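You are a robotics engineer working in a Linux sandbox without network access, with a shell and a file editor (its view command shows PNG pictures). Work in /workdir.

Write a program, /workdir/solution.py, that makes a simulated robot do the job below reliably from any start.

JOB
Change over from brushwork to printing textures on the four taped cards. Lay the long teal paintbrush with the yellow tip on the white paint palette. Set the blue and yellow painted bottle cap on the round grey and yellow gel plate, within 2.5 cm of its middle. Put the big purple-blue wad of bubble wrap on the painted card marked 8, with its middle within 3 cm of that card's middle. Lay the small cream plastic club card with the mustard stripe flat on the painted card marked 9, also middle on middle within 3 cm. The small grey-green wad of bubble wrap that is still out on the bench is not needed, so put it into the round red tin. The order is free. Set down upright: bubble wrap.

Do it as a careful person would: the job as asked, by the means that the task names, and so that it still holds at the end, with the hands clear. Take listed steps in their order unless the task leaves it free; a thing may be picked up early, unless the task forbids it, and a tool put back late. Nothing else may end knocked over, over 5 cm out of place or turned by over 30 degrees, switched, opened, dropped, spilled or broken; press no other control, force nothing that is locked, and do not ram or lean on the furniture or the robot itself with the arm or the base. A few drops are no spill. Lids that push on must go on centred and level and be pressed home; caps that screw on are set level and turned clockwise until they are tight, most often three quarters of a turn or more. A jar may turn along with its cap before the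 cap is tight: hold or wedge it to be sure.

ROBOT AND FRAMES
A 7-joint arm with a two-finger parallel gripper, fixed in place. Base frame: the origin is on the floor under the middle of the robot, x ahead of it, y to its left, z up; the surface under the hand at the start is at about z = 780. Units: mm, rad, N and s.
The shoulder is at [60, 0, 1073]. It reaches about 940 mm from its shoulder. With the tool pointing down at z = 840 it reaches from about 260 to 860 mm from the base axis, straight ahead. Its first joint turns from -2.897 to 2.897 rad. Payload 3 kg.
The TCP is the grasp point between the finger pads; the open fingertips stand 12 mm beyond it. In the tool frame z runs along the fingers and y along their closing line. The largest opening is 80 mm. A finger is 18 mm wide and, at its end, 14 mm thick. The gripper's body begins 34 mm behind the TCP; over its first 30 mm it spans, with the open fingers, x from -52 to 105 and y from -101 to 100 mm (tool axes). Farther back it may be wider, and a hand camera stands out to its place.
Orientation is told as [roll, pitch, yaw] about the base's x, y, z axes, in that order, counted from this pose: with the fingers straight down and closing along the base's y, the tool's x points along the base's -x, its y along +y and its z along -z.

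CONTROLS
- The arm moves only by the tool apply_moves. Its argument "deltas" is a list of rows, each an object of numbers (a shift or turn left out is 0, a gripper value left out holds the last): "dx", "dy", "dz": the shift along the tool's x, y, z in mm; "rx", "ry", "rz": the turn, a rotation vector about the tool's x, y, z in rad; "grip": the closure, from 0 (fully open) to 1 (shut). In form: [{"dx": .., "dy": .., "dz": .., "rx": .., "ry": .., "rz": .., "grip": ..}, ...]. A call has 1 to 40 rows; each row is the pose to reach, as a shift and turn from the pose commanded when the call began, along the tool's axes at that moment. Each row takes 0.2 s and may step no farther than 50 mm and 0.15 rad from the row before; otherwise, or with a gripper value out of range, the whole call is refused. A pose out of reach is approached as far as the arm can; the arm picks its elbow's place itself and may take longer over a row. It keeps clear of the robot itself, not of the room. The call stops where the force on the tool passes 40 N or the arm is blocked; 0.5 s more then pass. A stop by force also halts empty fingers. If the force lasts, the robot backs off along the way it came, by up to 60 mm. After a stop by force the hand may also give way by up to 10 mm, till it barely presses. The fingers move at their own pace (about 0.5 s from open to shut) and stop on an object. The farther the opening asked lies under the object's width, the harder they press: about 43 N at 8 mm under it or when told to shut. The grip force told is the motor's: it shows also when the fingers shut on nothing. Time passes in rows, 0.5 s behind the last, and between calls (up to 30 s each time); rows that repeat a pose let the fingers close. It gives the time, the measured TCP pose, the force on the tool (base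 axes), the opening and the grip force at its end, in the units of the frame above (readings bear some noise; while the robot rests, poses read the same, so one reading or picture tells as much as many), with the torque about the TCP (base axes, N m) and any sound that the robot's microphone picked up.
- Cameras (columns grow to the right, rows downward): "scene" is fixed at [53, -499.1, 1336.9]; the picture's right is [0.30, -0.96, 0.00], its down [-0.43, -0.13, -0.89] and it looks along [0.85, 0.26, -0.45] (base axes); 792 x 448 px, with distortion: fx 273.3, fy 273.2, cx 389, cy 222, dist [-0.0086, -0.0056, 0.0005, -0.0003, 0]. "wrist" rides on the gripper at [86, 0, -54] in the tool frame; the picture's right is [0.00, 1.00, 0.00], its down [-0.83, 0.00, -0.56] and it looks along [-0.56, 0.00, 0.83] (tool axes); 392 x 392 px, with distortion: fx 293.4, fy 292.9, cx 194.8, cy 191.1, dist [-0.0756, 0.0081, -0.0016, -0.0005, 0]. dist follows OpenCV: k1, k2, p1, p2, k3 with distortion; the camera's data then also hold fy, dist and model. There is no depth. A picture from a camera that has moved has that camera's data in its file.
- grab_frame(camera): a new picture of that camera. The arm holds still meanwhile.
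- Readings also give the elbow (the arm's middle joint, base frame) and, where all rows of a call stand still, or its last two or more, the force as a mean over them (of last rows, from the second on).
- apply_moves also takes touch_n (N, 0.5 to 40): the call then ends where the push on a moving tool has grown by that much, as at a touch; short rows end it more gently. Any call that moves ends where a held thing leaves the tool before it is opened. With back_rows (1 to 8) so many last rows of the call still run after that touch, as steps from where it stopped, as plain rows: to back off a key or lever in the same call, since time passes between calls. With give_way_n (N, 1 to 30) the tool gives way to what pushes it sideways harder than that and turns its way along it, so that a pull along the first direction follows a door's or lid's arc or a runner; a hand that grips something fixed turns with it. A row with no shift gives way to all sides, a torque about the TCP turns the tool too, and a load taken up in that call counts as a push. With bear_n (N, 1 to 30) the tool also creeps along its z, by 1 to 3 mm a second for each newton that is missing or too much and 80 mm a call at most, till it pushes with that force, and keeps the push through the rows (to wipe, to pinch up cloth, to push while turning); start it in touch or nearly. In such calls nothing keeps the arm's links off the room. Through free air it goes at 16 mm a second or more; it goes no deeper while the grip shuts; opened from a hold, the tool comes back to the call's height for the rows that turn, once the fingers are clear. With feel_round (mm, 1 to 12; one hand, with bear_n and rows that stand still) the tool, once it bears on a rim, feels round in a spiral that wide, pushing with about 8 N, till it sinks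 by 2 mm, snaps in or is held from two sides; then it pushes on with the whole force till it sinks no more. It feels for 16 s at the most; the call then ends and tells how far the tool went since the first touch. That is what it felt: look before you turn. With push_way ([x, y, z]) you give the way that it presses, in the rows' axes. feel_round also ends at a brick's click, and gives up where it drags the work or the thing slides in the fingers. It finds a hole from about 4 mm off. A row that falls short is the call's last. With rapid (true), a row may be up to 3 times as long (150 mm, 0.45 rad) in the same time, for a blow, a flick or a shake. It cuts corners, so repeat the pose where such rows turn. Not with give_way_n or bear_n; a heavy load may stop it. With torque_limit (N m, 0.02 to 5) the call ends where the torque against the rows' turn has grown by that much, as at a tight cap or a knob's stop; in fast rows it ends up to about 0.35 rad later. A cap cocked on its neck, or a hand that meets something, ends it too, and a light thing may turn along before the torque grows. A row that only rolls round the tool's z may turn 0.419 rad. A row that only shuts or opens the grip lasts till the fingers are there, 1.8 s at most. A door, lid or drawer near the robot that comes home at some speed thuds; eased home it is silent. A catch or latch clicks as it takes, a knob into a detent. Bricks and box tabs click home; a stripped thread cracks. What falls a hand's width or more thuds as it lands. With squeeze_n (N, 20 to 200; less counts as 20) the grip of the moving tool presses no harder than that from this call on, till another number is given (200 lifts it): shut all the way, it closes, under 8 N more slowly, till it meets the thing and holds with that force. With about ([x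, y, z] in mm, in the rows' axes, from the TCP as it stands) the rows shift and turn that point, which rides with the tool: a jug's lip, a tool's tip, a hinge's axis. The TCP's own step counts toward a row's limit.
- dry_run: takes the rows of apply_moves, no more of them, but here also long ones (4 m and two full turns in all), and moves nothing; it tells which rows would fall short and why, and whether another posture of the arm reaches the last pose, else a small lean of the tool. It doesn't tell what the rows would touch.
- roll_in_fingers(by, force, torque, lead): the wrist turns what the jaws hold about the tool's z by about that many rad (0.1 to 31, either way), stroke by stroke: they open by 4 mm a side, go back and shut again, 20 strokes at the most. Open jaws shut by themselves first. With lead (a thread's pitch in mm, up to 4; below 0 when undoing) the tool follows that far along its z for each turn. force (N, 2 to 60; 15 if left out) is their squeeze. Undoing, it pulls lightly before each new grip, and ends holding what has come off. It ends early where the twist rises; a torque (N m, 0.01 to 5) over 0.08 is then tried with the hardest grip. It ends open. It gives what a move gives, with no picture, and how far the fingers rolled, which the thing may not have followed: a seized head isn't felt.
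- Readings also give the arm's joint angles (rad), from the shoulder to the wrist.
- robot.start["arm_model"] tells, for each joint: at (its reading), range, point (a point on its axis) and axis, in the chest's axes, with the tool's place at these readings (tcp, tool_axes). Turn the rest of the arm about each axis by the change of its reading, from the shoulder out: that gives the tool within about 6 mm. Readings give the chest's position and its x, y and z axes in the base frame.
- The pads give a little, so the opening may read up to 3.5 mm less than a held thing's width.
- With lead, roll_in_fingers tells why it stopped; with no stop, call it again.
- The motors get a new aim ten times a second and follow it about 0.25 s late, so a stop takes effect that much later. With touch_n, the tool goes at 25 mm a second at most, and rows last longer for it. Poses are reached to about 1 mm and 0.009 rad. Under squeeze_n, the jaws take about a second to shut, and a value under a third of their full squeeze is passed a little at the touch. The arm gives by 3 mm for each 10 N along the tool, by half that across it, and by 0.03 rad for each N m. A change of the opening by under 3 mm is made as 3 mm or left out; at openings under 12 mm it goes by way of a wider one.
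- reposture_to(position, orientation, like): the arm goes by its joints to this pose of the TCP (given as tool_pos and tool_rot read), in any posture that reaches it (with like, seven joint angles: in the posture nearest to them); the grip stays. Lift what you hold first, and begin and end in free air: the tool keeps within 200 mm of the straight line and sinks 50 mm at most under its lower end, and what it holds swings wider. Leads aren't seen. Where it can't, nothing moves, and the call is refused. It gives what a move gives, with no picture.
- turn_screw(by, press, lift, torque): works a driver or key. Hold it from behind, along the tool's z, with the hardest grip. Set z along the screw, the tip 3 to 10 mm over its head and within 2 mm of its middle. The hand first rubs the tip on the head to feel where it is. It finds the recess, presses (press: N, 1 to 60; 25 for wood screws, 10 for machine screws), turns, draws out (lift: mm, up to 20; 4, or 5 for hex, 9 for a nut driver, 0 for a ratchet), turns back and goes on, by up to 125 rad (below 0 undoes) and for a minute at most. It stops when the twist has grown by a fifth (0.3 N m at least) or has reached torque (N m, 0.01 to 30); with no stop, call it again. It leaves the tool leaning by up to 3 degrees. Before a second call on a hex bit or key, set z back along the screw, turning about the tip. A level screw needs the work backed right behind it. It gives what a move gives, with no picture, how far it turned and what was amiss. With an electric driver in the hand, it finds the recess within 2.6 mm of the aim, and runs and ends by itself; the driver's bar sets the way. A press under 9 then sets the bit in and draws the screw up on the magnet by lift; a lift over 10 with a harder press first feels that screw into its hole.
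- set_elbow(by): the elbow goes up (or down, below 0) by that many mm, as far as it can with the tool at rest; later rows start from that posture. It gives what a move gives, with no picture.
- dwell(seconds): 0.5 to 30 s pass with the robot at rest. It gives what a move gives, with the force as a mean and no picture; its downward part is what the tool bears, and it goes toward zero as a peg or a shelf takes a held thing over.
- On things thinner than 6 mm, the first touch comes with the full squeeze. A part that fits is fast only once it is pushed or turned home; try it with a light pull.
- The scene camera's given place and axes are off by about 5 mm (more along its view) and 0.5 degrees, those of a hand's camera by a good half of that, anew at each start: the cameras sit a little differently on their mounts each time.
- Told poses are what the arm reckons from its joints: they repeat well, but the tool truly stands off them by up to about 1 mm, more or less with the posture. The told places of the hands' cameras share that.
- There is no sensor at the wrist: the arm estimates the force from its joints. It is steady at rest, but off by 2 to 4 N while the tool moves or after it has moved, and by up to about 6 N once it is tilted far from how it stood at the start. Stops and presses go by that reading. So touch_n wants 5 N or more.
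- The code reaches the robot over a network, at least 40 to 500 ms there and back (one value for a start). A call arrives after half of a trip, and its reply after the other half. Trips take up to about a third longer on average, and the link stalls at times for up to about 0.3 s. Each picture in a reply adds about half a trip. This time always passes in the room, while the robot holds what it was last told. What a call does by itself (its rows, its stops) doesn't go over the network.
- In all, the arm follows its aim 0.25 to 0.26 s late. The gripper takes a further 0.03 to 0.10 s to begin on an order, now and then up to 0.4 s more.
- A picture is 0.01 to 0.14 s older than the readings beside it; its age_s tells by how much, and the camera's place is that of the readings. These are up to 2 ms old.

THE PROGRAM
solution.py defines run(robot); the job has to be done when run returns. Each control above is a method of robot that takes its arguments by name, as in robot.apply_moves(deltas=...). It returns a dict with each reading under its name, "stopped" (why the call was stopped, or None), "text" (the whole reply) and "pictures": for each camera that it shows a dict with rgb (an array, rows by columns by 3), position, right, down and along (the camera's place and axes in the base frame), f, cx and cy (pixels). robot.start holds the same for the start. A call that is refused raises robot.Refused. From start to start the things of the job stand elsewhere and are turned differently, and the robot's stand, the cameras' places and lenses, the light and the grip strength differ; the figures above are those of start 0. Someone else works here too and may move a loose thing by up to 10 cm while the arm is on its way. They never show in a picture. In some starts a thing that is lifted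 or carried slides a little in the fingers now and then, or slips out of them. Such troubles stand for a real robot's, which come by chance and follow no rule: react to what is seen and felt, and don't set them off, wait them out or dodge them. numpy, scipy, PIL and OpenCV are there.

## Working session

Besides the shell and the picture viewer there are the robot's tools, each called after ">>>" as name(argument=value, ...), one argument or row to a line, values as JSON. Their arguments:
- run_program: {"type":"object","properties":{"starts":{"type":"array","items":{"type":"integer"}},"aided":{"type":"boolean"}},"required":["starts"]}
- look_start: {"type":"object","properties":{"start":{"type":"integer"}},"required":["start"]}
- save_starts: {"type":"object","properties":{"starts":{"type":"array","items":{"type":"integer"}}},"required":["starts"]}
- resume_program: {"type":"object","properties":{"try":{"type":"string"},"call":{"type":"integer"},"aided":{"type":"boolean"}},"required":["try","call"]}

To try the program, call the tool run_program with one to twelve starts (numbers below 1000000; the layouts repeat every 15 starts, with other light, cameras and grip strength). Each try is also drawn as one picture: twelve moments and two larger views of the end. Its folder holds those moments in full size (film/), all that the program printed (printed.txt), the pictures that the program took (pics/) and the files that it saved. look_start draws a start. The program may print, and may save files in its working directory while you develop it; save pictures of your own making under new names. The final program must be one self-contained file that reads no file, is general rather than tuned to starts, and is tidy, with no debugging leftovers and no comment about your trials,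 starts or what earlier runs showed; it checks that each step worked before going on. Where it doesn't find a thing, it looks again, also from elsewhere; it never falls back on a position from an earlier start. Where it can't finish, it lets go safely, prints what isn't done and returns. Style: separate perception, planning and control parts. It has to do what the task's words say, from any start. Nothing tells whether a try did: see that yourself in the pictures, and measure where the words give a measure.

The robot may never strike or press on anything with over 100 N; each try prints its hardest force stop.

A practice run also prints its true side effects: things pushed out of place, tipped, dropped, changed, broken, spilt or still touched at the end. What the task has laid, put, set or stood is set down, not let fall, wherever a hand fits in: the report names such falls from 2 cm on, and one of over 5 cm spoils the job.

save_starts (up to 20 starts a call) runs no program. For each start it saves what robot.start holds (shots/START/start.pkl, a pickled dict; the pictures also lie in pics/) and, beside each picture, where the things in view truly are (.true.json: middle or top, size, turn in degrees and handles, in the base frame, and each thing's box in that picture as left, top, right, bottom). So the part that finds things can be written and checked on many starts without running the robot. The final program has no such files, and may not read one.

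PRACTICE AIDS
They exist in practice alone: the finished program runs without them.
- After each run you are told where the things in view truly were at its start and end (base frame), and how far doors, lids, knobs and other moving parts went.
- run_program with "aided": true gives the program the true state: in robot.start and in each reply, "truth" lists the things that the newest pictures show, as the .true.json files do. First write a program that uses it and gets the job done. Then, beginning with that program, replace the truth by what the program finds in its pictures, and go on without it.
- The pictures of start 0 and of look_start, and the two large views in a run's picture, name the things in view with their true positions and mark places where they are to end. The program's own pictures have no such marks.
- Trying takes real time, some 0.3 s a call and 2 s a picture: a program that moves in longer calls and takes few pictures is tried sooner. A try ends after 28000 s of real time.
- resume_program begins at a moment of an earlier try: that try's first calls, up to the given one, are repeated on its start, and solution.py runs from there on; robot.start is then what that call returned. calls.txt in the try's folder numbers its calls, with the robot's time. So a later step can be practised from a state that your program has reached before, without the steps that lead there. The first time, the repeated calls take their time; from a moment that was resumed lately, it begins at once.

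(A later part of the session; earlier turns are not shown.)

View /workdir/view/m.png

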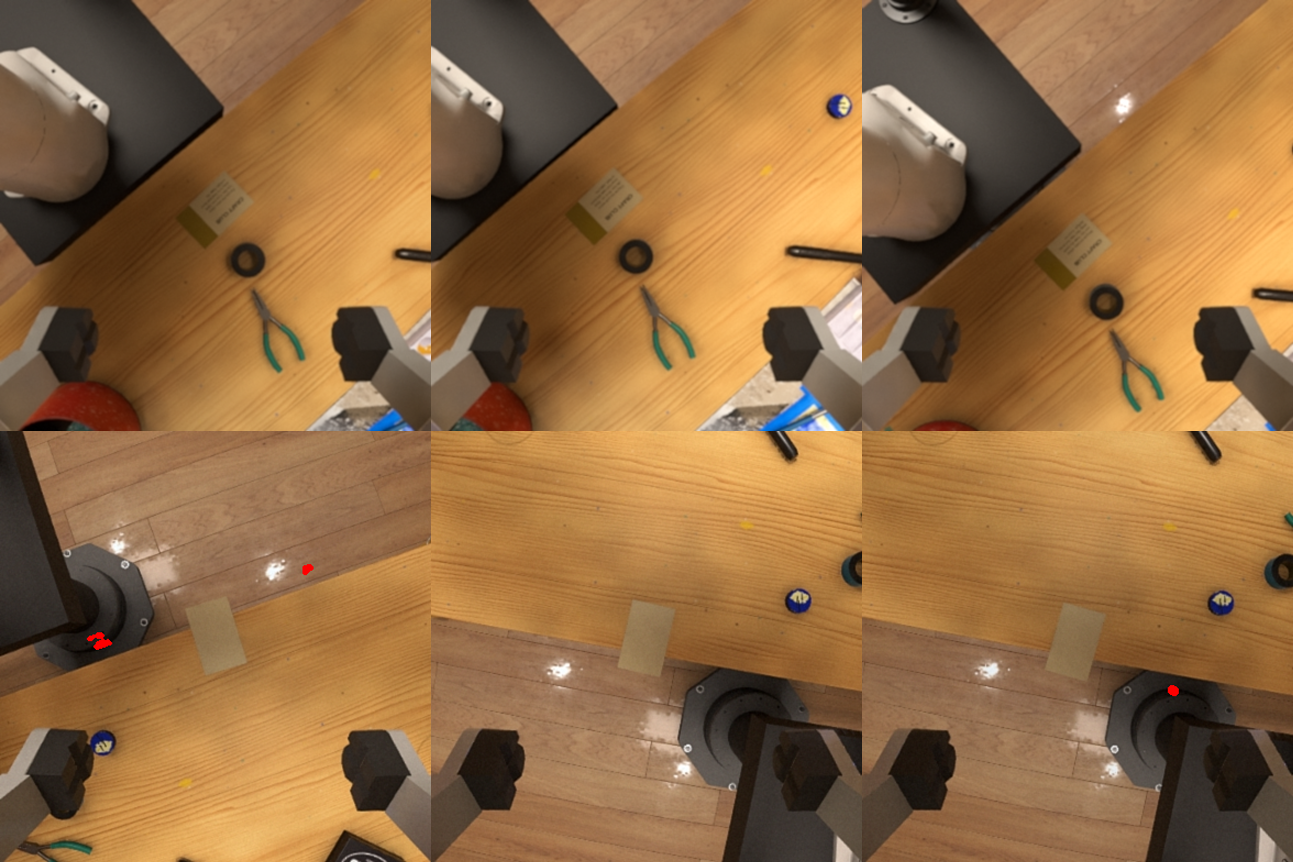

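```bash
cd /workdir && wc -l src/*.py && cat build.sh && cat src/a_head.py src/b_views.py src/c_bench.py
```

```text
  152 src/a_head.py
  223 src/b_views.py
   71 src/c_bench.py
  320 src/c_find.py
  113 src/c_wads.py
  376 src/d_plan.py
  128 src/e_arm.py
  547 src/f_job.py
 1930 total
#!/bin/bash
# build.sh final | stub | dev [watch height]
cd /workdir; cat src/[a-f]_*.py > dev/core.py
if [ "$1" = final ]; then cp dev/core.py solution.py
else (cat dev/core.py; echo "STUB=$([ "$1" = stub ] && echo True || echo False); WATCH=${2:-0}"; cat dev/aid.py) > solution.py; fi
python3 -c "import solution"
"""Changes the bench over from brushwork to printing textures.

Parts: geometry, perception, planning, control, and the job that ties them together.
Lengths are in mm, angles in rad and places in the robot's base frame.
"""
import contextlib
import functools
import itertools
from dataclasses import dataclass, replace

import cv2
import numpy as np
from scipy import fft, ndimage, optimize
from scipy.spatial.transform import Rotation

# ======================================================================== geometry

UP = np.array([0.0, 0.0, 1.0])
ALL_ROUND = np.radians(np.arange(0, 360, 10))
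TOOL_DOWN = np.diag([-1.0, 1.0, -1.0])
CAMERA_PLACE = np.array([86.0, 0.0, -54.0])
CAMERA_AXES = np.array([[0.0, -0.827, -0.562], [1.0, 0.0, 0.0], [0.0, -0.562, 0.827]])
CAMERA_TILT = np.arcsin(0.562)
WIDE_OPEN = 80.0
FINGERTIP = 12.0
FINGER_THICKNESS = 14.0
ROUGH_LEVEL = 780.0
BENCH_MIDDLE, BENCH_REACH = np.array([550.0, 180.0, ROUGH_LEVEL]), 620.0


class Trouble(Exception):
    """A step did not go as it should."""


def unit(vectors):
    return vectors / np.linalg.norm(vectors, axis=-1, keepdims=True)


def wrapped(angle):
    return (angle + np.pi) % (2 * np.pi) - np.pi


def level_way(heading):
    return np.array([np.cos(heading), np.sin(heading), 0.0])


def turned(places, angle):
    return places @ np.array([[np.cos(angle), np.sin(angle)], [-np.sin(angle), np.cos(angle)]])


def apart(first, second):
    """The distance between two places as seen from above."""
    return np.linalg.norm(np.asarray(first)[..., :2] - np.asarray(second)[..., :2], axis=-1)


def hand_turn(yaw, pitch=0.0, roll=0.0):
    return Rotation.from_euler("xyz", [roll, pitch, yaw]).as_matrix() @ TOOL_DOWN


@dataclass(frozen=True)
class Pose:
    """The place of the TCP and the tool's axes (as columns)."""
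    place: np.ndarray
    turn: np.ndarray

    def shifted(self, shift):
        return Pose(self.place + shift, self.turn)

    def at_height(self, z):
        return self.shifted((z - self.place[2]) * UP)

    def resembles(self, other):
        """Whether two poses are much the same but for their height."""
        return apart(self.place, other.place) < 40 and np.trace(self.turn.T @ other.turn) > 1 + 2 * np.cos(0.25)

    def closes_like(self, other):
        """Whether the fingers close along much the same line, and at the same height, in two poses."""
        return abs(self.turn[:, 1] @ other.turn[:, 1]) > 0.9 and abs(self.place[2] - other.place[2]) < 5


class Grid:
    """A level raster over the bench: rows run along the base's x, columns along its y."""

    def __init__(self, low, high, step):
        self.low, self.step = np.array(low[:2], float), step
        self.shape = tuple(int(n) + 1 for n in np.round((np.array(high[:2]) - self.low) / step))

    @classmethod
    def around(cls, middle, reach, step):
        return cls(np.array(middle[:2]) - reach, np.array(middle[:2]) + reach, step)

    def places(self):
        return self.place(np.moveaxis(np.indices(self.shape), 0, -1))

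    def points(self, z):
        return np.dstack([self.places(), np.broadcast_to(z, self.shape)])

    def place(self, cell):
        return self.low + self.step * np.asarray(cell, float)

    def cell(self, place):
        return (np.asarray(place)[..., :2] - self.low) / self.step

    def nearest(self, place):
        return tuple(np.clip(np.round(self.cell(place)).astype(int), 0, np.array(self.shape) - 1))


@dataclass(frozen=True)
class Kind:
    """A kind of thing, with its size."""
    name: str
    length: float
    width: float
    height: float
    is_round: bool = False


BRUSH = Kind("paintbrush", 200, 8, 8)
CAP = Kind("bottle cap", 31, 31, 9, True)
BIG_WAD = Kind("purple-blue wad", 70, 70, 86, True)
SMALL_WAD = Kind("grey-green wad", 40, 40, 74, True)
CLUB_CARD = Kind("club card", 86, 54, 1)
PALETTE = Kind("palette", 144, 114, 12)
GEL_PLATE = Kind("gel plate", 76, 76, 5, True)
TIN = Kind("red tin", 141, 141, 78, True)
CARD_8 = Kind("card marked 8", 120, 72, 0)
CARD_9 = Kind("card marked 9", 120, 72, 0)


@dataclass(frozen=True)
class Thing:
    """A thing as it was seen: the place under its middle, and the heading of its length or of its tip.

    A toppled thing lies on its side, and an upturned one on its face.
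    """
    kind: Kind
    foot: np.ndarray
    heading: float = 0.0
    toppled: bool = False
    upturned: bool = False

    @property
    def top(self):
        return self.foot + (self.kind.width if self.toppled else self.kind.height) * UP

    def beyond(self, places):
        """How far places lie outside the thing's outline; negative inside."""
        offset = turned(np.asarray(places)[..., :2] - self.foot[:2], -self.heading)
        if self.kind.is_round and not self.toppled:
            return np.linalg.norm(offset, axis=-1) - self.kind.width / 2
        size = np.array([self.kind.height if self.toppled else self.kind.length, self.kind.width])
        return (np.abs(offset) - size / 2).max(-1)

# ======================================================================== perception: pictures

WOOD = np.array([176.0, 128.0, 72.0])


def hue(rgb):
    """Red and blue against green, as logarithms: a colour without its lightness."""
    logs = np.log(np.asarray(rgb, np.float32) + 8)
    return logs[..., ::2] - logs[..., 1:2]


def unlike(hues, other):
    return np.linalg.norm(hues - other, axis=-1)


def vivid(rgb):
    """Colours with their hue stressed, since light and shade tell less about a thing."""
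    rgb = np.asarray(rgb, np.float32)
    return 2 * rgb - rgb.mean(-1, keepdims=True)


class View:
    """One picture of the hand camera, with the camera's place."""

    def __init__(self, picture, opening):
        self.raw, self.gains = np.asarray(picture["rgb"], np.uint8), np.ones(3, np.float32)
        self.told_place = np.array(picture["position"], float)
        axes = np.column_stack([picture["right"], picture["down"], picture["along"]])
        self.told_axes = Rotation.from_matrix(axes).as_matrix()
        self.matrix = np.array([[picture["f"], 0, picture["cx"]],
                                [0, picture.get("fy", picture["f"]), picture["cy"]], [0, 0, 1]])
        self.lens = np.array(picture.get("dist", np.zeros(5)), float)
        self.place, self.axes = self.told_place, self.told_axes
        self.clear = self.without_fingers(opening)

    def rgb(self):
        return cv2.GaussianBlur(self.raw * self.gains, (0, 0), 0.8)

    def vivid(self):
        return vivid(self.rgb)

    def correct(self, mount):
        """Applies the mount's error: a shift and a turn in the camera's own axes."""
        self.place = self.told_place + self.told_axes @ mount[:3]
        self.axes = self.told_axes @ Rotation.from_rotvec(mount[3:]).as_matrix()
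        return self

    def without_fingers(self, opening):
        """The mask of the pixels that the fingers leave clear."""
        clear = np.ones(self.raw.shape[:2], np.uint8)
        for side in (-1, 1):
            corners = np.array([[x, side * (opening / 2 + y), z] for x in (-14, 14)
                                for y, z in ((-3, 15), (18, 15), (-3, -34), (34, -34))])
            pixels = self.pixels((corners - CAMERA_PLACE) @ CAMERA_AXES)
            cv2.fillConvexPoly(clear, cv2.convexHull(pixels.astype(np.int32)), 0)
        return clear

    def pixels(self, local):
        depth = np.maximum(local[..., 2], 1.0)
        x, y = np.clip(local[..., 0] / depth, -1.5, 1.5), np.clip(local[..., 1] / depth, -1.5, 1.5)
        k1, k2, p1, p2, k3 = self.lens
        r2 = x * x + y * y
        gain = 1 + r2 * (k1 + r2 * (k2 + r2 * k3))
        bent = np.stack([x * gain + 2 * p1 * x * y + p2 * (r2 + 2 * x * x),
                         y * gain + 2 * p2 * x * y + p1 * (r2 + 2 * y * y)], -1)
        return bent * self.matrix.diagonal()[:2] + self.matrix[:2, 2]

    def project(self, points):
        return self.pixels((points - self.place) @ self.axes)

    def local_rays(self, pixels):
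        flat = cv2.undistortPoints(np.asarray(pixels, float).reshape(-1, 1, 2), self.matrix, self.lens)[:, 0]
        return unit(np.column_stack([flat, np.ones(len(flat))]))

    def sample(self, points, image):
        """A map made from the picture at a raster of points, and which of them are seen."""
        pixels = self.project(points).astype(np.float32)
        values = cv2.remap(image, pixels, None, cv2.INTER_LINEAR, borderMode=cv2.BORDER_REPLICATE)
        return values, cv2.remap(self.clear, pixels, None, cv2.INTER_NEAREST) > 0

    def places_seen(self, z):
        """For each pixel, the place where its line of sight meets the level z."""
        pixels = np.moveaxis(np.indices(self.clear.shape)[::-1], 0, -1)
        rays = self.local_rays(pixels).reshape(*self.clear.shape, 3) @ self.axes.T
        return self.place[:2] + rays[..., :2] * (z - self.place[2]) / np.minimum(rays[..., 2:], -0.01)

    def target(self, z):
        """Where the middle of the picture meets the level z."""
        return self.place + self.axes[:, 2] * (z - self.place[2]) / self.axes[2, 2]

    def steepness(self, points):
        """The cosine of the angle by which the sight of points leans off the vertical."""
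        return unit(self.place - points)[..., 2]

    def shows(self, points, border):
        """Which points lie clear of the fingers and by a border inside the picture."""
        inner = cv2.erode(self.clear, np.ones((2 * border + 1,) * 2, np.uint8), borderValue=0)
        return ndimage.map_coordinates(inner, self.project(points).T[::-1], order=0) > 0

    def from_level(self, z):
        """The homography from the level z to the undistorted picture."""
        return self.matrix @ self.axes.T @ np.column_stack([[1, 0, 0], [0, 1, 0], z * UP - self.place])


class Look:
    """Pictures of one part of the bench."""

    def __init__(self, views, level):
        self.views, self.level = views, level

    def mosaic(self, grid, z):
        """The level z as seen from above, each part from the pictures that look down on it best."""
        points = grid.points(z)
        total, weights = 0, 0
        for view in self.views:
            values, seen = view.sample(points, view.rgb)
            weight = (seen * view.steepness(points) ** 20)[..., None]
            total, weights = total + weight * values, weights + weight
        return (total / (weights + 1e-30)).astype(np.float32), weights[..., 0] > 0

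    def best_views(self, point, count=5):
        showing = [view for view in self.views if view.shows(point[None], 5)[0]]
        showing.sort(key=lambda view: -view.steepness(point))
        return [view for view in showing[:count] if view.steepness(point) > 0.88 * showing[0].steepness(point)]


def white_balance(views):
    """The gains for red, green and blue that give the bench's wood its known colour."""
    hues = np.vstack([hue(view.raw[::4, ::4]).reshape(-1, 2) for view in views])
    wood = hue(WOOD)
    for reach in (0.3, 0.25, 0.2, 0.15):
        wood = np.median(hues[unlike(hues, wood) < reach], 0)
    return np.exp(np.insert(hue(WOOD) - wood, 1, 0))


def matched_rays(views):
    """Features seen in two pictures: the pictures' numbers and the rays in their cameras' axes."""
    sift, matcher = cv2.SIFT_create(900, contrastThreshold=0.015, enable_precise_upscale=True), cv2.BFMatcher()
    found = []
    for view in views:
        grey = cv2.cvtColor(view.raw, cv2.COLOR_RGB2GRAY)
        spots, looks = sift.detectAndCompute(grey, view.clear)
        found.append((view.local_rays([spot.pt for spot in spots]), looks) if len(spots) > 1 else None)
    matches = []
    for i, j in itertools.combinations(range(len(views)), 2):
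        if found[i] and found[j] and 50 < np.linalg.norm(views[i].place - views[j].place) < 400:
            for best, second in matcher.knnMatch(found[i][1], found[j][1], k=2):
                if best.distance < 0.7 * second.distance:
                    matches.append([i, j, *found[i][0][best.queryIdx], *found[j][0][best.trainIdx]])
    matches = np.array(matches).reshape(-1, 8)
    return matches[:, 0].astype(int), matches[:, 1].astype(int), matches[:, 2:5], matches[:, 5:]


def calibrate(views):
    """The error of the hand camera's mount, and the bench's level, from overlapping pictures."""
    first, second, rays_1, rays_2 = matched_rays(views)

    def meet(mount):
        places = np.array([view.correct(mount).place for view in views])
        axes = np.array([view.axes for view in views])
        a, b = np.einsum("nij,nj->ni", axes[first], rays_1), np.einsum("nij,nj->ni", axes[second], rays_2)
        base, normal = places[second] - places[first], np.cross(a, b)
        size = np.linalg.norm(normal, axis=1) + 1e-6
        depth = np.sum(np.cross(base, b) * normal, 1) / size ** 2
        return np.sum(base * normal, 1) / size, places[first, 2] + a[:, 2] * depth

    def misfit(mount):
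        return np.concatenate([meet(mount)[0][good], mount / [3, 3, 3, 0.006, 0.006, 0.006]])

    mount = np.zeros(6)
    for limit in (12.0, 2.0):
        gaps, heights = meet(mount)
        good = (np.abs(gaps) < limit) & (np.abs(heights - ROUGH_LEVEL - 50) < 100)
        if good.sum() < 30:
            raise Trouble("the pictures have too little in common")
        mount = optimize.least_squares(misfit, mount, loss="soft_l1", f_scale=0.5,
                                       x_scale=[1, 1, 1, 0.003, 0.003, 0.003]).x
    heights = meet(mount)[1][good]
    near = np.abs(heights[:, None] - heights) < 2
    return mount, float(np.median(heights[near[near.sum(1).argmax()]]))


def fine_detail(view):
    """The undistorted picture's fine detail, with the mask of clear pixels as a fourth channel."""
    image = np.log(view.rgb + 12)
    detail = image - cv2.GaussianBlur(image, (0, 0), 4)
    return cv2.undistort(np.dstack([detail, view.clear.astype(np.float32)]), view.matrix, view.lens)


def raised_points(views, level, edge):
    """Points on the raised things in the first view, by sweeping a level plane through all views.

    The bench's long, straight edge matches itself at any height, so it is left out.
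    """
    def overlap(a, b):
        return cv2.GaussianBlur(np.einsum("ijk,ijk->ij", a[..., :3], b[..., :3]), (0, 0), 2.2)

    main, details = views[0], [fine_detail(view) for view in views]
    grain = 0.015 ** 2
    own = overlap(details[0], details[0]) + grain
    heights = np.concatenate([-np.geomspace(800, 12, 22), np.arange(-4, 60, 4), np.arange(60, 200, 3)])
    scores = []
    for z in level + heights:
        likeness = []
        for view, detail in zip(views[1:], details[1:]):
            warp = view.from_level(z) @ np.linalg.inv(main.from_level(z))
            moved = cv2.warpPerspective(detail, warp, own.shape[::-1], flags=cv2.INTER_LINEAR | cv2.WARP_INVERSE_MAP)
            likeness.append((moved[..., 3] > 0.99) * overlap(details[0], moved)
                            / np.sqrt(own * (overlap(moved, moved) + grain)))
        scores.append((np.sum(likeness, 0) - np.min(likeness, 0)) / (len(likeness) - 1))
    scores = np.array(scores)
    found, best = heights[scores.argmax(0)], scores.max(0)
    rival = np.where(np.abs(heights[:, None, None] - found) > 20, scores, -1).max(0)
    sure = (best > 0.6) & (best > rival + 0.1) & (details[0][..., 3] > 0.99)
    sure &= np.abs(cv2.undistort(main.places_seen(level), main.matrix, main.lens)[..., 0] - edge) > 14
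    found = cv2.filterSpeckles(np.where(sure, found, -999).astype(np.int16), -999, 40, 6)[0]
    rows, columns = np.nonzero(found >= 12)
    rays = np.column_stack([columns, rows, np.ones(len(rows))]) @ np.linalg.inv(main.matrix).T @ main.axes.T
    return main.place + rays * ((level + found[rows, columns] - main.place[2]) / rays[:, 2])[:, None]



# ======================================================================== perception: the bench

TIN_INSIDE = (44, 33, 22)


class Backdrop:
    """The bench from above without its loose things: the painted mat, bare wood round it, and the front edge."""

    def __init__(self, look):
        self.look, self.level, self.grid = look, look.level, Grid.around(BENCH_MIDDLE, BENCH_REACH, 2.0)
        mosaic, seen = look.mosaic(self.grid, look.level)
        bluer = np.median(ndimage.gaussian_filter1d(hue(mosaic[:len(mosaic) // 2])[..., 1], 1.5, 0, order=1), 1)
        self.edge = self.grid.place((bluer.argmin(), 0))[0]
        covered = seen & (unlike(hue(cv2.GaussianBlur(mosaic, (0, 0), 5)), hue(WOOD)) > 0.2)
        covered[:bluer.argmin()] = False
        core = ndimage.distance_transform_edt(ndimage.binary_fill_holes(covered)) * self.grid.step > 125
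        self.mat = seen & (ndimage.distance_transform_edt(~core) * self.grid.step < 135)
        self.rgb = np.where(self.mat[..., None], mosaic, WOOD).astype(np.float32)

    def is_mat(self, place):
        return self.mat[self.grid.nearest(place)]

    def at(self, places):
        cells = self.grid.cell(places)[..., ::-1].astype(np.float32)
        return cv2.remap(self.rgb, cells, None, cv2.INTER_LINEAR, borderValue=tuple(WOOD))

    def clutter(self, look, thing):
        """Points on the low things that lie round a thing, which only their colour tells from the bench."""
        grid = Grid.around(thing.foot, 70, 2.0)
        other = unlike(hue(look.mosaic(grid, self.level + 5)[0]), hue(self.at(grid.places()))) > 0.3
        return grid.points(self.level + 10)[other & (thing.beyond(grid.places()) > 5)]

    def behind(self, view, tin):
        """The picture as it would be without the loose things, and which of its pixels look into the tin."""
        rgb = self.at(view.places_seen(self.level))
        in_tin = tin.beyond(view.places_seen(tin.top[2])) < 0 if tin else np.zeros(view.clear.shape, bool)
        rgb[in_tin] = TIN_INSIDE
        return rgb, in_tin


class BareWood:
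    """The room for one thing: each place's distance from the mat and from obstacles, negative inside them."""

    def __init__(self, look, backdrop, thing, others):
        self.level, self.edge, self.grid = look.level, backdrop.edge, Grid.around(BENCH_MIDDLE, BENCH_REACH, 4.0)
        mosaic, seen = look.mosaic(self.grid, look.level + 4)
        places, blue = self.grid.places(), cv2.GaussianBlur(hue(mosaic)[..., 1], (0, 0), 1) - hue(WOOD)[1]
        bare = seen & ((blue < 0.22) | (thing.beyond(places) < 10) | (places[..., 0] < self.edge + 10))
        taken = np.any([other.beyond(places) < 0 for other in others if other.kind.height], 0)
        self.obstacles = places[taken | ~(bare | backdrop.mat[::2, ::2])]
        bare &= ~taken
        self.room = (ndimage.distance_transform_edt(bare) - ndimage.distance_transform_edt(~bare)) * self.grid.step


def tin_contents(look, tin):
    """Points on what already stands in the tin, which is all bluer than the tin's inside."""
    grid = Grid.around(tin.foot, tin.kind.width / 2, 2.0)
    points = grid.points(tin.foot[2] + 30)
    rgb = look.views[0].sample(points, look.views[0].rgb)[0]
    return points[(hue(cv2.GaussianBlur(rgb, (0, 0), 1))[..., 1] > -0.03) & (tin.beyond(points) < -15)]


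def rim_shift(tin, view):
    """How far from where the tin stood a picture shows its red rim."""
    grid = Grid.around(tin.foot, tin.kind.width, 2.0)
    redness = hue(view.sample(grid.points(tin.top[2]), view.rgb)[0])[..., 0]
    beyond = tin.beyond(grid.places())
    scores = cv2.filter2D(np.clip(redness, 0.3, 0.7), -1, 1.0 * (np.abs(beyond + 1) < 2) - (np.abs(beyond + 7) < 2))
    return apart(grid.place(np.unravel_index(scores.argmax(), grid.shape)), tin.foot)
```

```bash
cd /workdir && cat src/c_find.py
```

```text
# ======================================================================== perception: flat things

def peaks(scores, spacing, count):
    """The cells of the highest local maxima."""
    cells = np.argwhere((scores == ndimage.maximum_filter(scores, 2 * int(spacing) + 1)) & (scores > 0))
    return [tuple(cell) for cell in cells[np.argsort(-scores[tuple(cells.T)])[:count]]]


@dataclass(frozen=True)
class Patch:
    """A box or an oval of one colour, in a thing's own frame."""
    is_oval: bool
    colour: tuple
    middle: tuple
    size: tuple
    degrees: float = 0.0

    def cover(self, places, softness):
        local, half = np.abs(turned(places - self.middle, -np.radians(self.degrees))), np.array(self.size) / 2
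        beyond = (np.linalg.norm(local / half, axis=-1) - 1) * half.min() if self.is_oval else (local - half).max(-1)
        return (1 - np.tanh(beyond / softness))[..., None] / 2


oval, box = functools.partial(Patch, True), functools.partial(Patch, False)


class Sketch:
    """How a thing looks from above, as patches painted over each other.

    The grain is its finest detail, and a match with less than the least merit is something else.
    """

    def __init__(self, grain, least_merit, *patches):
        self.grain, self.least_merit, self.patches = grain, least_merit, patches
        self.half = np.max([np.abs(patch.middle) + np.array(patch.size) / 2 for patch in patches], 0)
        self.extent = np.linalg.norm(self.half)
        self.is_plain = len(patches) == 1
        is_round = all(patch.is_oval and patch.middle == (0, 0) for patch in patches)
        count = 1 if is_round else int(4 * self.extent / grain) + 8
        self.headings = np.arange(count) * 2 * np.pi / count

    def paint(self, places, softness):
        """The colour at places, weighted by how far the thing covers them, and that cover."""
        colour, cover = np.zeros(3), 0
        for patch in self.patches:
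            part = patch.cover(places, softness)
            colour, cover = colour + part * (vivid(patch.colour) - colour), cover + part * (1 - cover)
        return colour, cover


TEAL, TAPE, PAPER, INK = (55, 95, 130), (32, 128, 220), (205, 206, 204), (42, 42, 46)
BLUE_PAINT, PALE_YELLOW, ORANGE = (58, 100, 215), (205, 198, 130), (210, 160, 45)
SKETCHES = {
    BRUSH: Sketch(
        2, 0.2, box(TEAL, (-23, 0), (154, 4)), oval(TEAL, (-5, 0), (118, 6)), box(TEAL, (32, 0), (44, 6)),
        box((162, 152, 150), (68, 0), (28, 4.5)), oval((195, 168, 75), (90, 0), (18, 7))),
    CAP: Sketch(
        2, 0.34, oval((42, 43, 110), (0, 0), (30, 30)), oval((182, 172, 132), (-3, -3), (23, 14), -54)),
    CLUB_CARD: Sketch(
        3, 0.19, box((195, 175, 135), (0, 0), (86, 54)), box((127, 100, 28), (30.8, 0), (24.4, 54)),
        box((150, 132, 100), (-12, 13.5), (45, 5)), box((176, 156, 118), (-12, -11), (46, 22))),
    PALETTE: Sketch(
        4, 0.1, box((182, 176, 189), (0, 0), (140, 111)),
        *[oval((148, 143, 160), (along, -36), (25, 25)) for along in (-54, -27, 0, 27)],
        oval((204, 192, 22), (53, -37), (27, 23)), oval((166, 110, 21), (-50, -41), (24, 8), 35),
        oval((43, 43, 72), (-29, -42), (12, 8)), oval((74, 116, 80), (2, -42), (15, 7), 20),
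        oval((31, 107, 119), (25, 33), (24, 45), 9), oval((79, 92, 102), (-3, 19), (11, 24), -20)),
    GEL_PLATE: Sketch(
        3, 0.1, oval((148, 133, 115), (0, 0), (74, 74)), oval(ORANGE, (-15, -20), (35, 21), -31),
        oval(ORANGE, (-30, -4), (9, 19)), oval((209, 204, 87), (20, -13), (21, 32), -6),
        oval((177, 152, 58), (-20, 14), (12, 19)), oval((20, 16, 39), (-1, 4), (14, 15)),
        oval((71, 60, 91), (-3, 19), (17, 11))),
    TIN: Sketch(
        4, 0.06, oval((145, 98, 55), (0, 0), (164, 164)), oval((100, 35, 25), (0, 0), (141, 141)),
        oval((20, 12, 10), (0, 0), (137, 137)), oval((52, 42, 32), (0, 0), (90, 90))),
    CARD_8: Sketch(
        4, 0.28, box(TAPE, (0, 1), (152, 108)), box(PAPER, (0, 1), (132, 89)),
        oval(INK, (40.5, 2), (13, 12)), oval(INK, (40.5, -9), (14, 13)),
        oval(PAPER, (40.5, 3), (6, 8)), oval(PAPER, (40.5, -10), (7, 9)),
        box(PALE_YELLOW, (6, 33), (42, 15)), oval(BLUE_PAINT, (-19, 7), (65, 25), -41),
        oval(BLUE_PAINT, (13, -24), (37, 17), -24), oval(BLUE_PAINT, (-40, -24), (22, 28)),
        oval((82, 158, 220), (-22, -16), (56, 22), -25)),
    CARD_9: Sketch(
        4, 0.28, box(TAPE, (-10, -1), (130, 92), 4), box(PAPER, (0, 1), (130, 71), 4),
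        oval(INK, (-22, 5), (15, 17)), oval(INK, (-20, -3), (7, 16), -30), oval(PAPER, (-22, 5), (6, 12)),
        oval((165, 185, 210), (48, -37), (60, 22), 27), box(PALE_YELLOW, (-28, -28), (70, 15), 6),
        oval(BLUE_PAINT, (38, -13), (42, 25), 24), oval((75, 115, 155), (9, -10), (50, 15), 33),
        oval(BLUE_PAINT, (-32, -12), (18, 8), 25)),
}
UNDERSIDES = {CAP: Sketch(2, 0.3, oval((66, 58, 64), (0, 0), (31, 31))),
              CLUB_CARD: Sketch(3, 0.46, box((185, 163, 120), (0, 0), (86, 54)))}
DIMMEST, BRIGHTEST = 0.45, 1.8
IN_PLACE = 12.0


def sweep(sketch, images):
    """How well the sketch matches at each cell of some level images, and at which heading."""
    size = images.shape[1:3]
    planes = np.concatenate([images, images.sum(3, keepdims=True), (images ** 2).sum(3, keepdims=True)], 3)
    spectra = fft.rfft2(np.moveaxis(planes, 3, 0))
    radius = int(sketch.extent / sketch.grain) + 1
    places = Grid.around((0, 0), radius * sketch.grain, sketch.grain).places()
    best, best_heading = np.zeros(images.shape[:3], np.float32), np.zeros(images.shape[:3])
    for heading in sketch.headings:
        colour, cover = sketch.paint(turned(places, -heading), 0.7 * sketch.grain)
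        colour, weight = colour / (cover + 1e-6), cover ** 4
        mean = (colour * weight).sum((0, 1)) / weight.sum()
        pattern = float(np.sum(weight * (colour - mean) ** 2))
        colour -= mean.mean()
        power = float(np.sum(weight * colour ** 2))
        kernels = np.moveaxis(np.dstack([weight * colour, weight]), 2, 0).astype(np.float32)
        kernels = fft.rfft2(kernels, size).conj()[:, None]
        cross = fft.irfft2((spectra[:3] * kernels[:3]).sum(0), size)
        sums, squares = fft.irfft2(spectra[3:] * kernels[3], size)
        gain = np.clip(cross / power, DIMMEST, BRIGHTEST)
        misfit = squares - sums ** 2 / float(3 * weight.sum()) - gain * (2 * cross - gain * power)
        score = 1 / (1 + np.abs(misfit) / (gain ** 2 * pattern))
        score -= 0.6 * np.array([cv2.blur(plane, (9, 9)) for plane in score])
        best_heading[score > best] = heading
        best = np.maximum(best, score)
    return np.roll(best, radius, (1, 2)), np.roll(best_heading, radius, (1, 2))


def sweep_plain(sketch, images):
    """As sweep, for a sketch of one colour: an even patch of that colour with an edge all round it."""
    lightness = images.mean(3, keepdims=True) + 20
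    edges = np.tanh(np.linalg.norm(np.concatenate(np.gradient(images, axis=(1, 2)), 3) / lightness, axis=3) / 0.12)
    alike = np.exp(-0.5 * (unlike(unit(images + 10), unit(vivid(sketch.patches[0].colour) + 10)) / 0.25) ** 2)
    places = Grid.around((0, 0), (int(sketch.extent / sketch.grain) + 2) * sketch.grain, sketch.grain).places()
    scores = []
    for heading in sketch.headings:
        cover = sketch.paint(turned(places, -heading), sketch.grain)[1][..., 0]
        rim, core = (cover * (1 - cover)) ** 3, 1.0 * (cover > 0.98)
        scores.append([cv2.filter2D(edge, -1, rim / rim.sum()) ** 2 * cv2.filter2D(even, -1, core / core.sum())
                       for edge, even in zip(edges, alike * (1 - edges))])
    return np.max(scores, 0), sketch.headings[np.argmax(scores, 0)]


class SketchFit:
    """Compares a sketch, laid at a pose (x, y, z of its face, heading) and with a slope, with pictures."""

    def __init__(self, sketch, slope=(0.0, 0.0)):
        self.step, self.is_plain, self.slope = max(1.0, 0.5 * sketch.grain), sketch.is_plain, slope
        self.leeway = np.diag([4, 4, 0, 4 / sketch.extent * (len(sketch.headings) > 1)])[[0, 1, 3]]
        self.places = Grid(-sketch.half - 7, sketch.half + 7, self.step).places()
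        self.colour, self.cover = sketch.paint(self.places, 1.3 * self.step)
        self.inside = self.cover[..., 0] > 0.04
        self.veils = (self.cover * np.dstack([self.places, np.ones(self.inside.shape)]))[:, :, None] * np.ones((3, 1))

    def parts(self, view, pose):
        """Where the picture shows the thing, its own colours there, and those that it hides."""
        points = np.dstack([turned(self.places, pose[3]), self.places @ self.slope]) + pose[:3]
        values, seen = view.sample(points, view.vivid)
        margin = np.dstack([values, values ** 2, np.ones_like(values[..., 0])]) * (seen & ~self.inside)[..., None]
        margin = cv2.GaussianBlur(margin, (0, 0), 3.5 / self.step) + 1e-4 * margin.mean((0, 1)) + 1e-9
        mean = margin[..., :3] / margin[..., 6:]
        spread = np.sqrt(np.abs(margin[..., 3:6] / margin[..., 6:] - mean ** 2))
        behind, used = np.clip(values, mean - spread, mean + spread), seen & self.inside
        return used, (values - (1 - self.cover) * behind)[used], (self.cover * behind)[used]

    def unveiled(self, used, colours):
        """Colours less the even or sloping grey that glare or shade may have laid over them."""
        veils = self.veils[used].reshape(-1, 3)
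        amounts = np.linalg.solve(veils.T @ veils + 1e-3 * np.eye(3), veils.T @ colours.ravel())
        return colours - (veils @ amounts).reshape(-1, 3)

    def misfit(self, used, own):
        colour, own = self.unveiled(used, self.colour[used]), self.unveiled(used, own)
        return own - colour * np.clip(np.sum(own * colour) / (np.sum(colour ** 2) + 1e-9), DIMMEST, BRIGHTEST)

    def refined(self, view, pose):
        """The nearby pose, at the same height, that fits a picture best."""
        def misfits(change):
            used, own, _ = self.parts(view, pose + change @ self.leeway)
            misfit = np.zeros(self.colour.shape)
            misfit[used] = self.misfit(used, own)
            return np.append(np.arcsinh(misfit / 40), change)

        change = np.zeros(3)
        for probe in (0.4, 0.3, 0.2, 0.15, 0.1, 0.1):
            slopes = np.array([misfits(change + probe * way) - misfits(change - probe * way) for way in np.eye(3)])
            change -= 2.6 * probe * np.linalg.solve(slopes @ slopes.T, slopes @ misfits(change))
        return pose + change @ self.leeway

    def score(self, view, pose):
        """The share that the sketch explains, of what neither the background nor one plain colour does."""
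        used, own, hidden = self.parts(view, pose)
        cover = self.cover[used]
        if cover.sum() < 0.6 * self.cover.sum():
            return 0.0
        rests = [own - hidden]
        if not self.is_plain:
            rests.append(self.unveiled(used, own - cover * np.sum(own * cover, 0) / np.sum(cover ** 2)))
        return 1 - np.sum(self.misfit(used, own) ** 2) / (min(np.sum(rest ** 2) for rest in rests) + 1e-9)


def sketch_candidates(sketch, views, middle, reach, z):
    """The poses at which the pictures, each on its own, are most like the sketch."""
    cells = fft.next_fast_len(int(2 * min(reach + sketch.extent, 290) / sketch.grain), real=True)
    grids = [Grid.around(middle if reach < 200 else view.target(z), (cells - 1) * sketch.grain / 2, sketch.grain)
             for view in views]
    samples = [view.sample(grid.points(z), view.vivid) for view, grid in zip(views, grids)]
    scores, headings = (sweep_plain if sketch.is_plain else sweep)(sketch, np.array([values for values, _ in samples]))
    found = []
    for view, grid, (_, seen), score, heading in zip(views, grids, samples, scores, headings):
        for cell in peaks(score * seen * (apart(grid.places(), middle) < reach), 12 / sketch.grain, 3):
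            found.append((score[cell], view, np.array([*grid.place(cell), z, heading[cell]])))
    return sorted(found, key=lambda candidate: -candidate[0])[:12]


def crossing(views, poses):
    """The one pose that pictures agree on: where their lines of sight to it cross."""
    poses = np.array(poses)
    rays = unit(poses[:, :3] - [view.place for view in views])
    across = np.eye(3) - rays[:, :, None] * rays[:, None]
    weak = np.diag([0, 0, 0.002])
    place = np.linalg.solve(across.sum(0) + weak, np.einsum("nij,nj->i", across, poses[:, :3]) + weak @ poses[0, :3])
    return np.append(place, poses[0, 3] + np.median(wrapped(poses[:, 3] - poses[0, 3])))


def agreed(fit, views, pose):
    """The pose fitted to all pictures that show the thing about as well as the best one."""
    for _ in range(2):
        poses = [fit.refined(view, pose) for view in views]
        scores = np.array([fit.score(view, pose) for view, pose in zip(views, poses)])
        good = np.flatnonzero(scores >= scores.max() - 0.15)
        pose = crossing([views[i] for i in good], [poses[i] for i in good])
    return pose


def convincing(matches, last):
    """The best match with a merit over 1; where and as the thing was last seen, a fainter one will do."""
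    for merit, thing in sorted(matches, key=lambda match: -match[0]):
        as_before = last and apart(thing.foot, last.foot) < IN_PLACE and thing.upturned == last.upturned
        if merit > (0.3 if as_before else 1):
            return thing
    return None


def sketch_of(thing):
    return (UNDERSIDES if thing.upturned else SKETCHES)[thing.kind]


def face_matches(kind, look, middle, reach):
    """Matches of a kind's sketch, each in one picture, with their merits."""
    sketch, matches = SKETCHES[kind], []
    fit = SketchFit(sketch)
    for likeness, view, pose in sketch_candidates(sketch, look.views, middle, reach, middle[2] + kind.height):
        pose = fit.refined(view, pose)
        merit = likeness * fit.score(view, pose) / sketch.least_merit
        matches.append((merit, Thing(kind, pose[:3] - kind.height * UP, pose[3])))
    return matches


def underside_matches(kind, look, middle, reach, backdrop):
    """Matches of a plain underside: these must be new on the bench, and show in several pictures."""
    sketch, matches = UNDERSIDES[kind], []
    fit = SketchFit(sketch)
    for likeness, view, pose in sketch_candidates(sketch, look.views, middle, reach, middle[2] + kind.height):
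        pose = fit.refined(view, pose)
        earlier = backdrop.look.best_views(pose[:3])
        olds = sketch_candidates(sketch, earlier, pose, 12, pose[2]) if earlier else []
        if pose[0] > backdrop.edge - 10 and all(old < 0.7 * likeness for old, *_ in olds):
            score = np.median([fit.score(other, pose) for other in look.best_views(pose[:3]) or [view]])
            thing = Thing(kind, pose[:3] - kind.height * UP, pose[3], upturned=True)
            matches.append((likeness * score / sketch.least_merit, thing))
    return matches


def find_flat(kind, look, middle, reach, last, backdrop):
    """The best match of a kind's face or underside, fitted to all pictures that agree.

    Off the painted mat nothing else looks like the club card, so there a fainter match will do for it.
    """
    matches = face_matches(kind, look, middle, reach)
    if kind in UNDERSIDES and look is not backdrop.look and all(merit < 1.4 for merit, _ in matches):
        matches += underside_matches(kind, look, middle, reach, backdrop)
    thing = convincing(matches, last)
    if thing is None and kind is CLUB_CARD:
        thing = convincing([(1.7 * merit, card) for merit, card in matches if not backdrop.is_mat(card.foot)], None)
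    if thing is None:
        return None
    views = look.best_views(thing.top) or look.views
    pose = agreed(SketchFit(sketch_of(thing)), views, np.append(thing.top, thing.heading))
    foot = pose[:3] - kind.height * UP
    if foot[2] < look.level + 7 and kind is not CLUB_CARD:
        foot[2] = look.level
    return replace(thing, foot=foot, heading=pose[3])


def with_height(card, above, aslant, level):
    """A club card that was seen from above, at the height that a slanted picture shows."""
    fit, sight = SketchFit(sketch_of(card)), (card.top - above.place) / (card.top - above.place)[2]
    guesses = [np.append(card.top + (level + z - card.top[2]) * sight, card.heading) for z in (2, 9, 16)]
    pose = max((fit.refined(aslant, guess) for guess in guesses), key=lambda pose: fit.score(aslant, pose))
    return replace(card, foot=crossing([above, aslant], [guesses[1], pose])[:3] - card.kind.height * UP)


def find_slope(card, view):
    """How a club card rises along its length and its width, from a slanted picture."""
    def score(slope):
        fit = SketchFit(sketch_of(card), slope)
        return fit.score(view, fit.refined(view, np.append(card.top, card.heading))) - np.linalg.norm(slope) / 2

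    slopes = [slope * level_way(heading)[:2] for slope in (0.1, 0.2, 0.3) for heading in ALL_ROUND[::3]]
    return max([np.zeros(2)] + slopes, key=score)


def find_support(card, view, level):
    """How far along a raised club card the teal roll lies that shows under it in a slanted picture."""
    across = level_way(card.heading + np.pi / 2)
    across *= np.sign((view.place - card.foot) @ across)
    along = np.arange(-42, 43, 2.0)
    points = card.foot + along[:, None, None] * level_way(card.heading) + np.arange(6, 26, 2.0)[:, None] * across
    points[..., 2] = level
    rgb = view.sample(points, view.rgb)[0]
    teal = ndimage.gaussian_filter1d((rgb[..., 1] - rgb[..., 0]).max(1), 4)
    return along[teal.argmax()] if abs(along[teal.argmax()]) < 22 else 0.0
```

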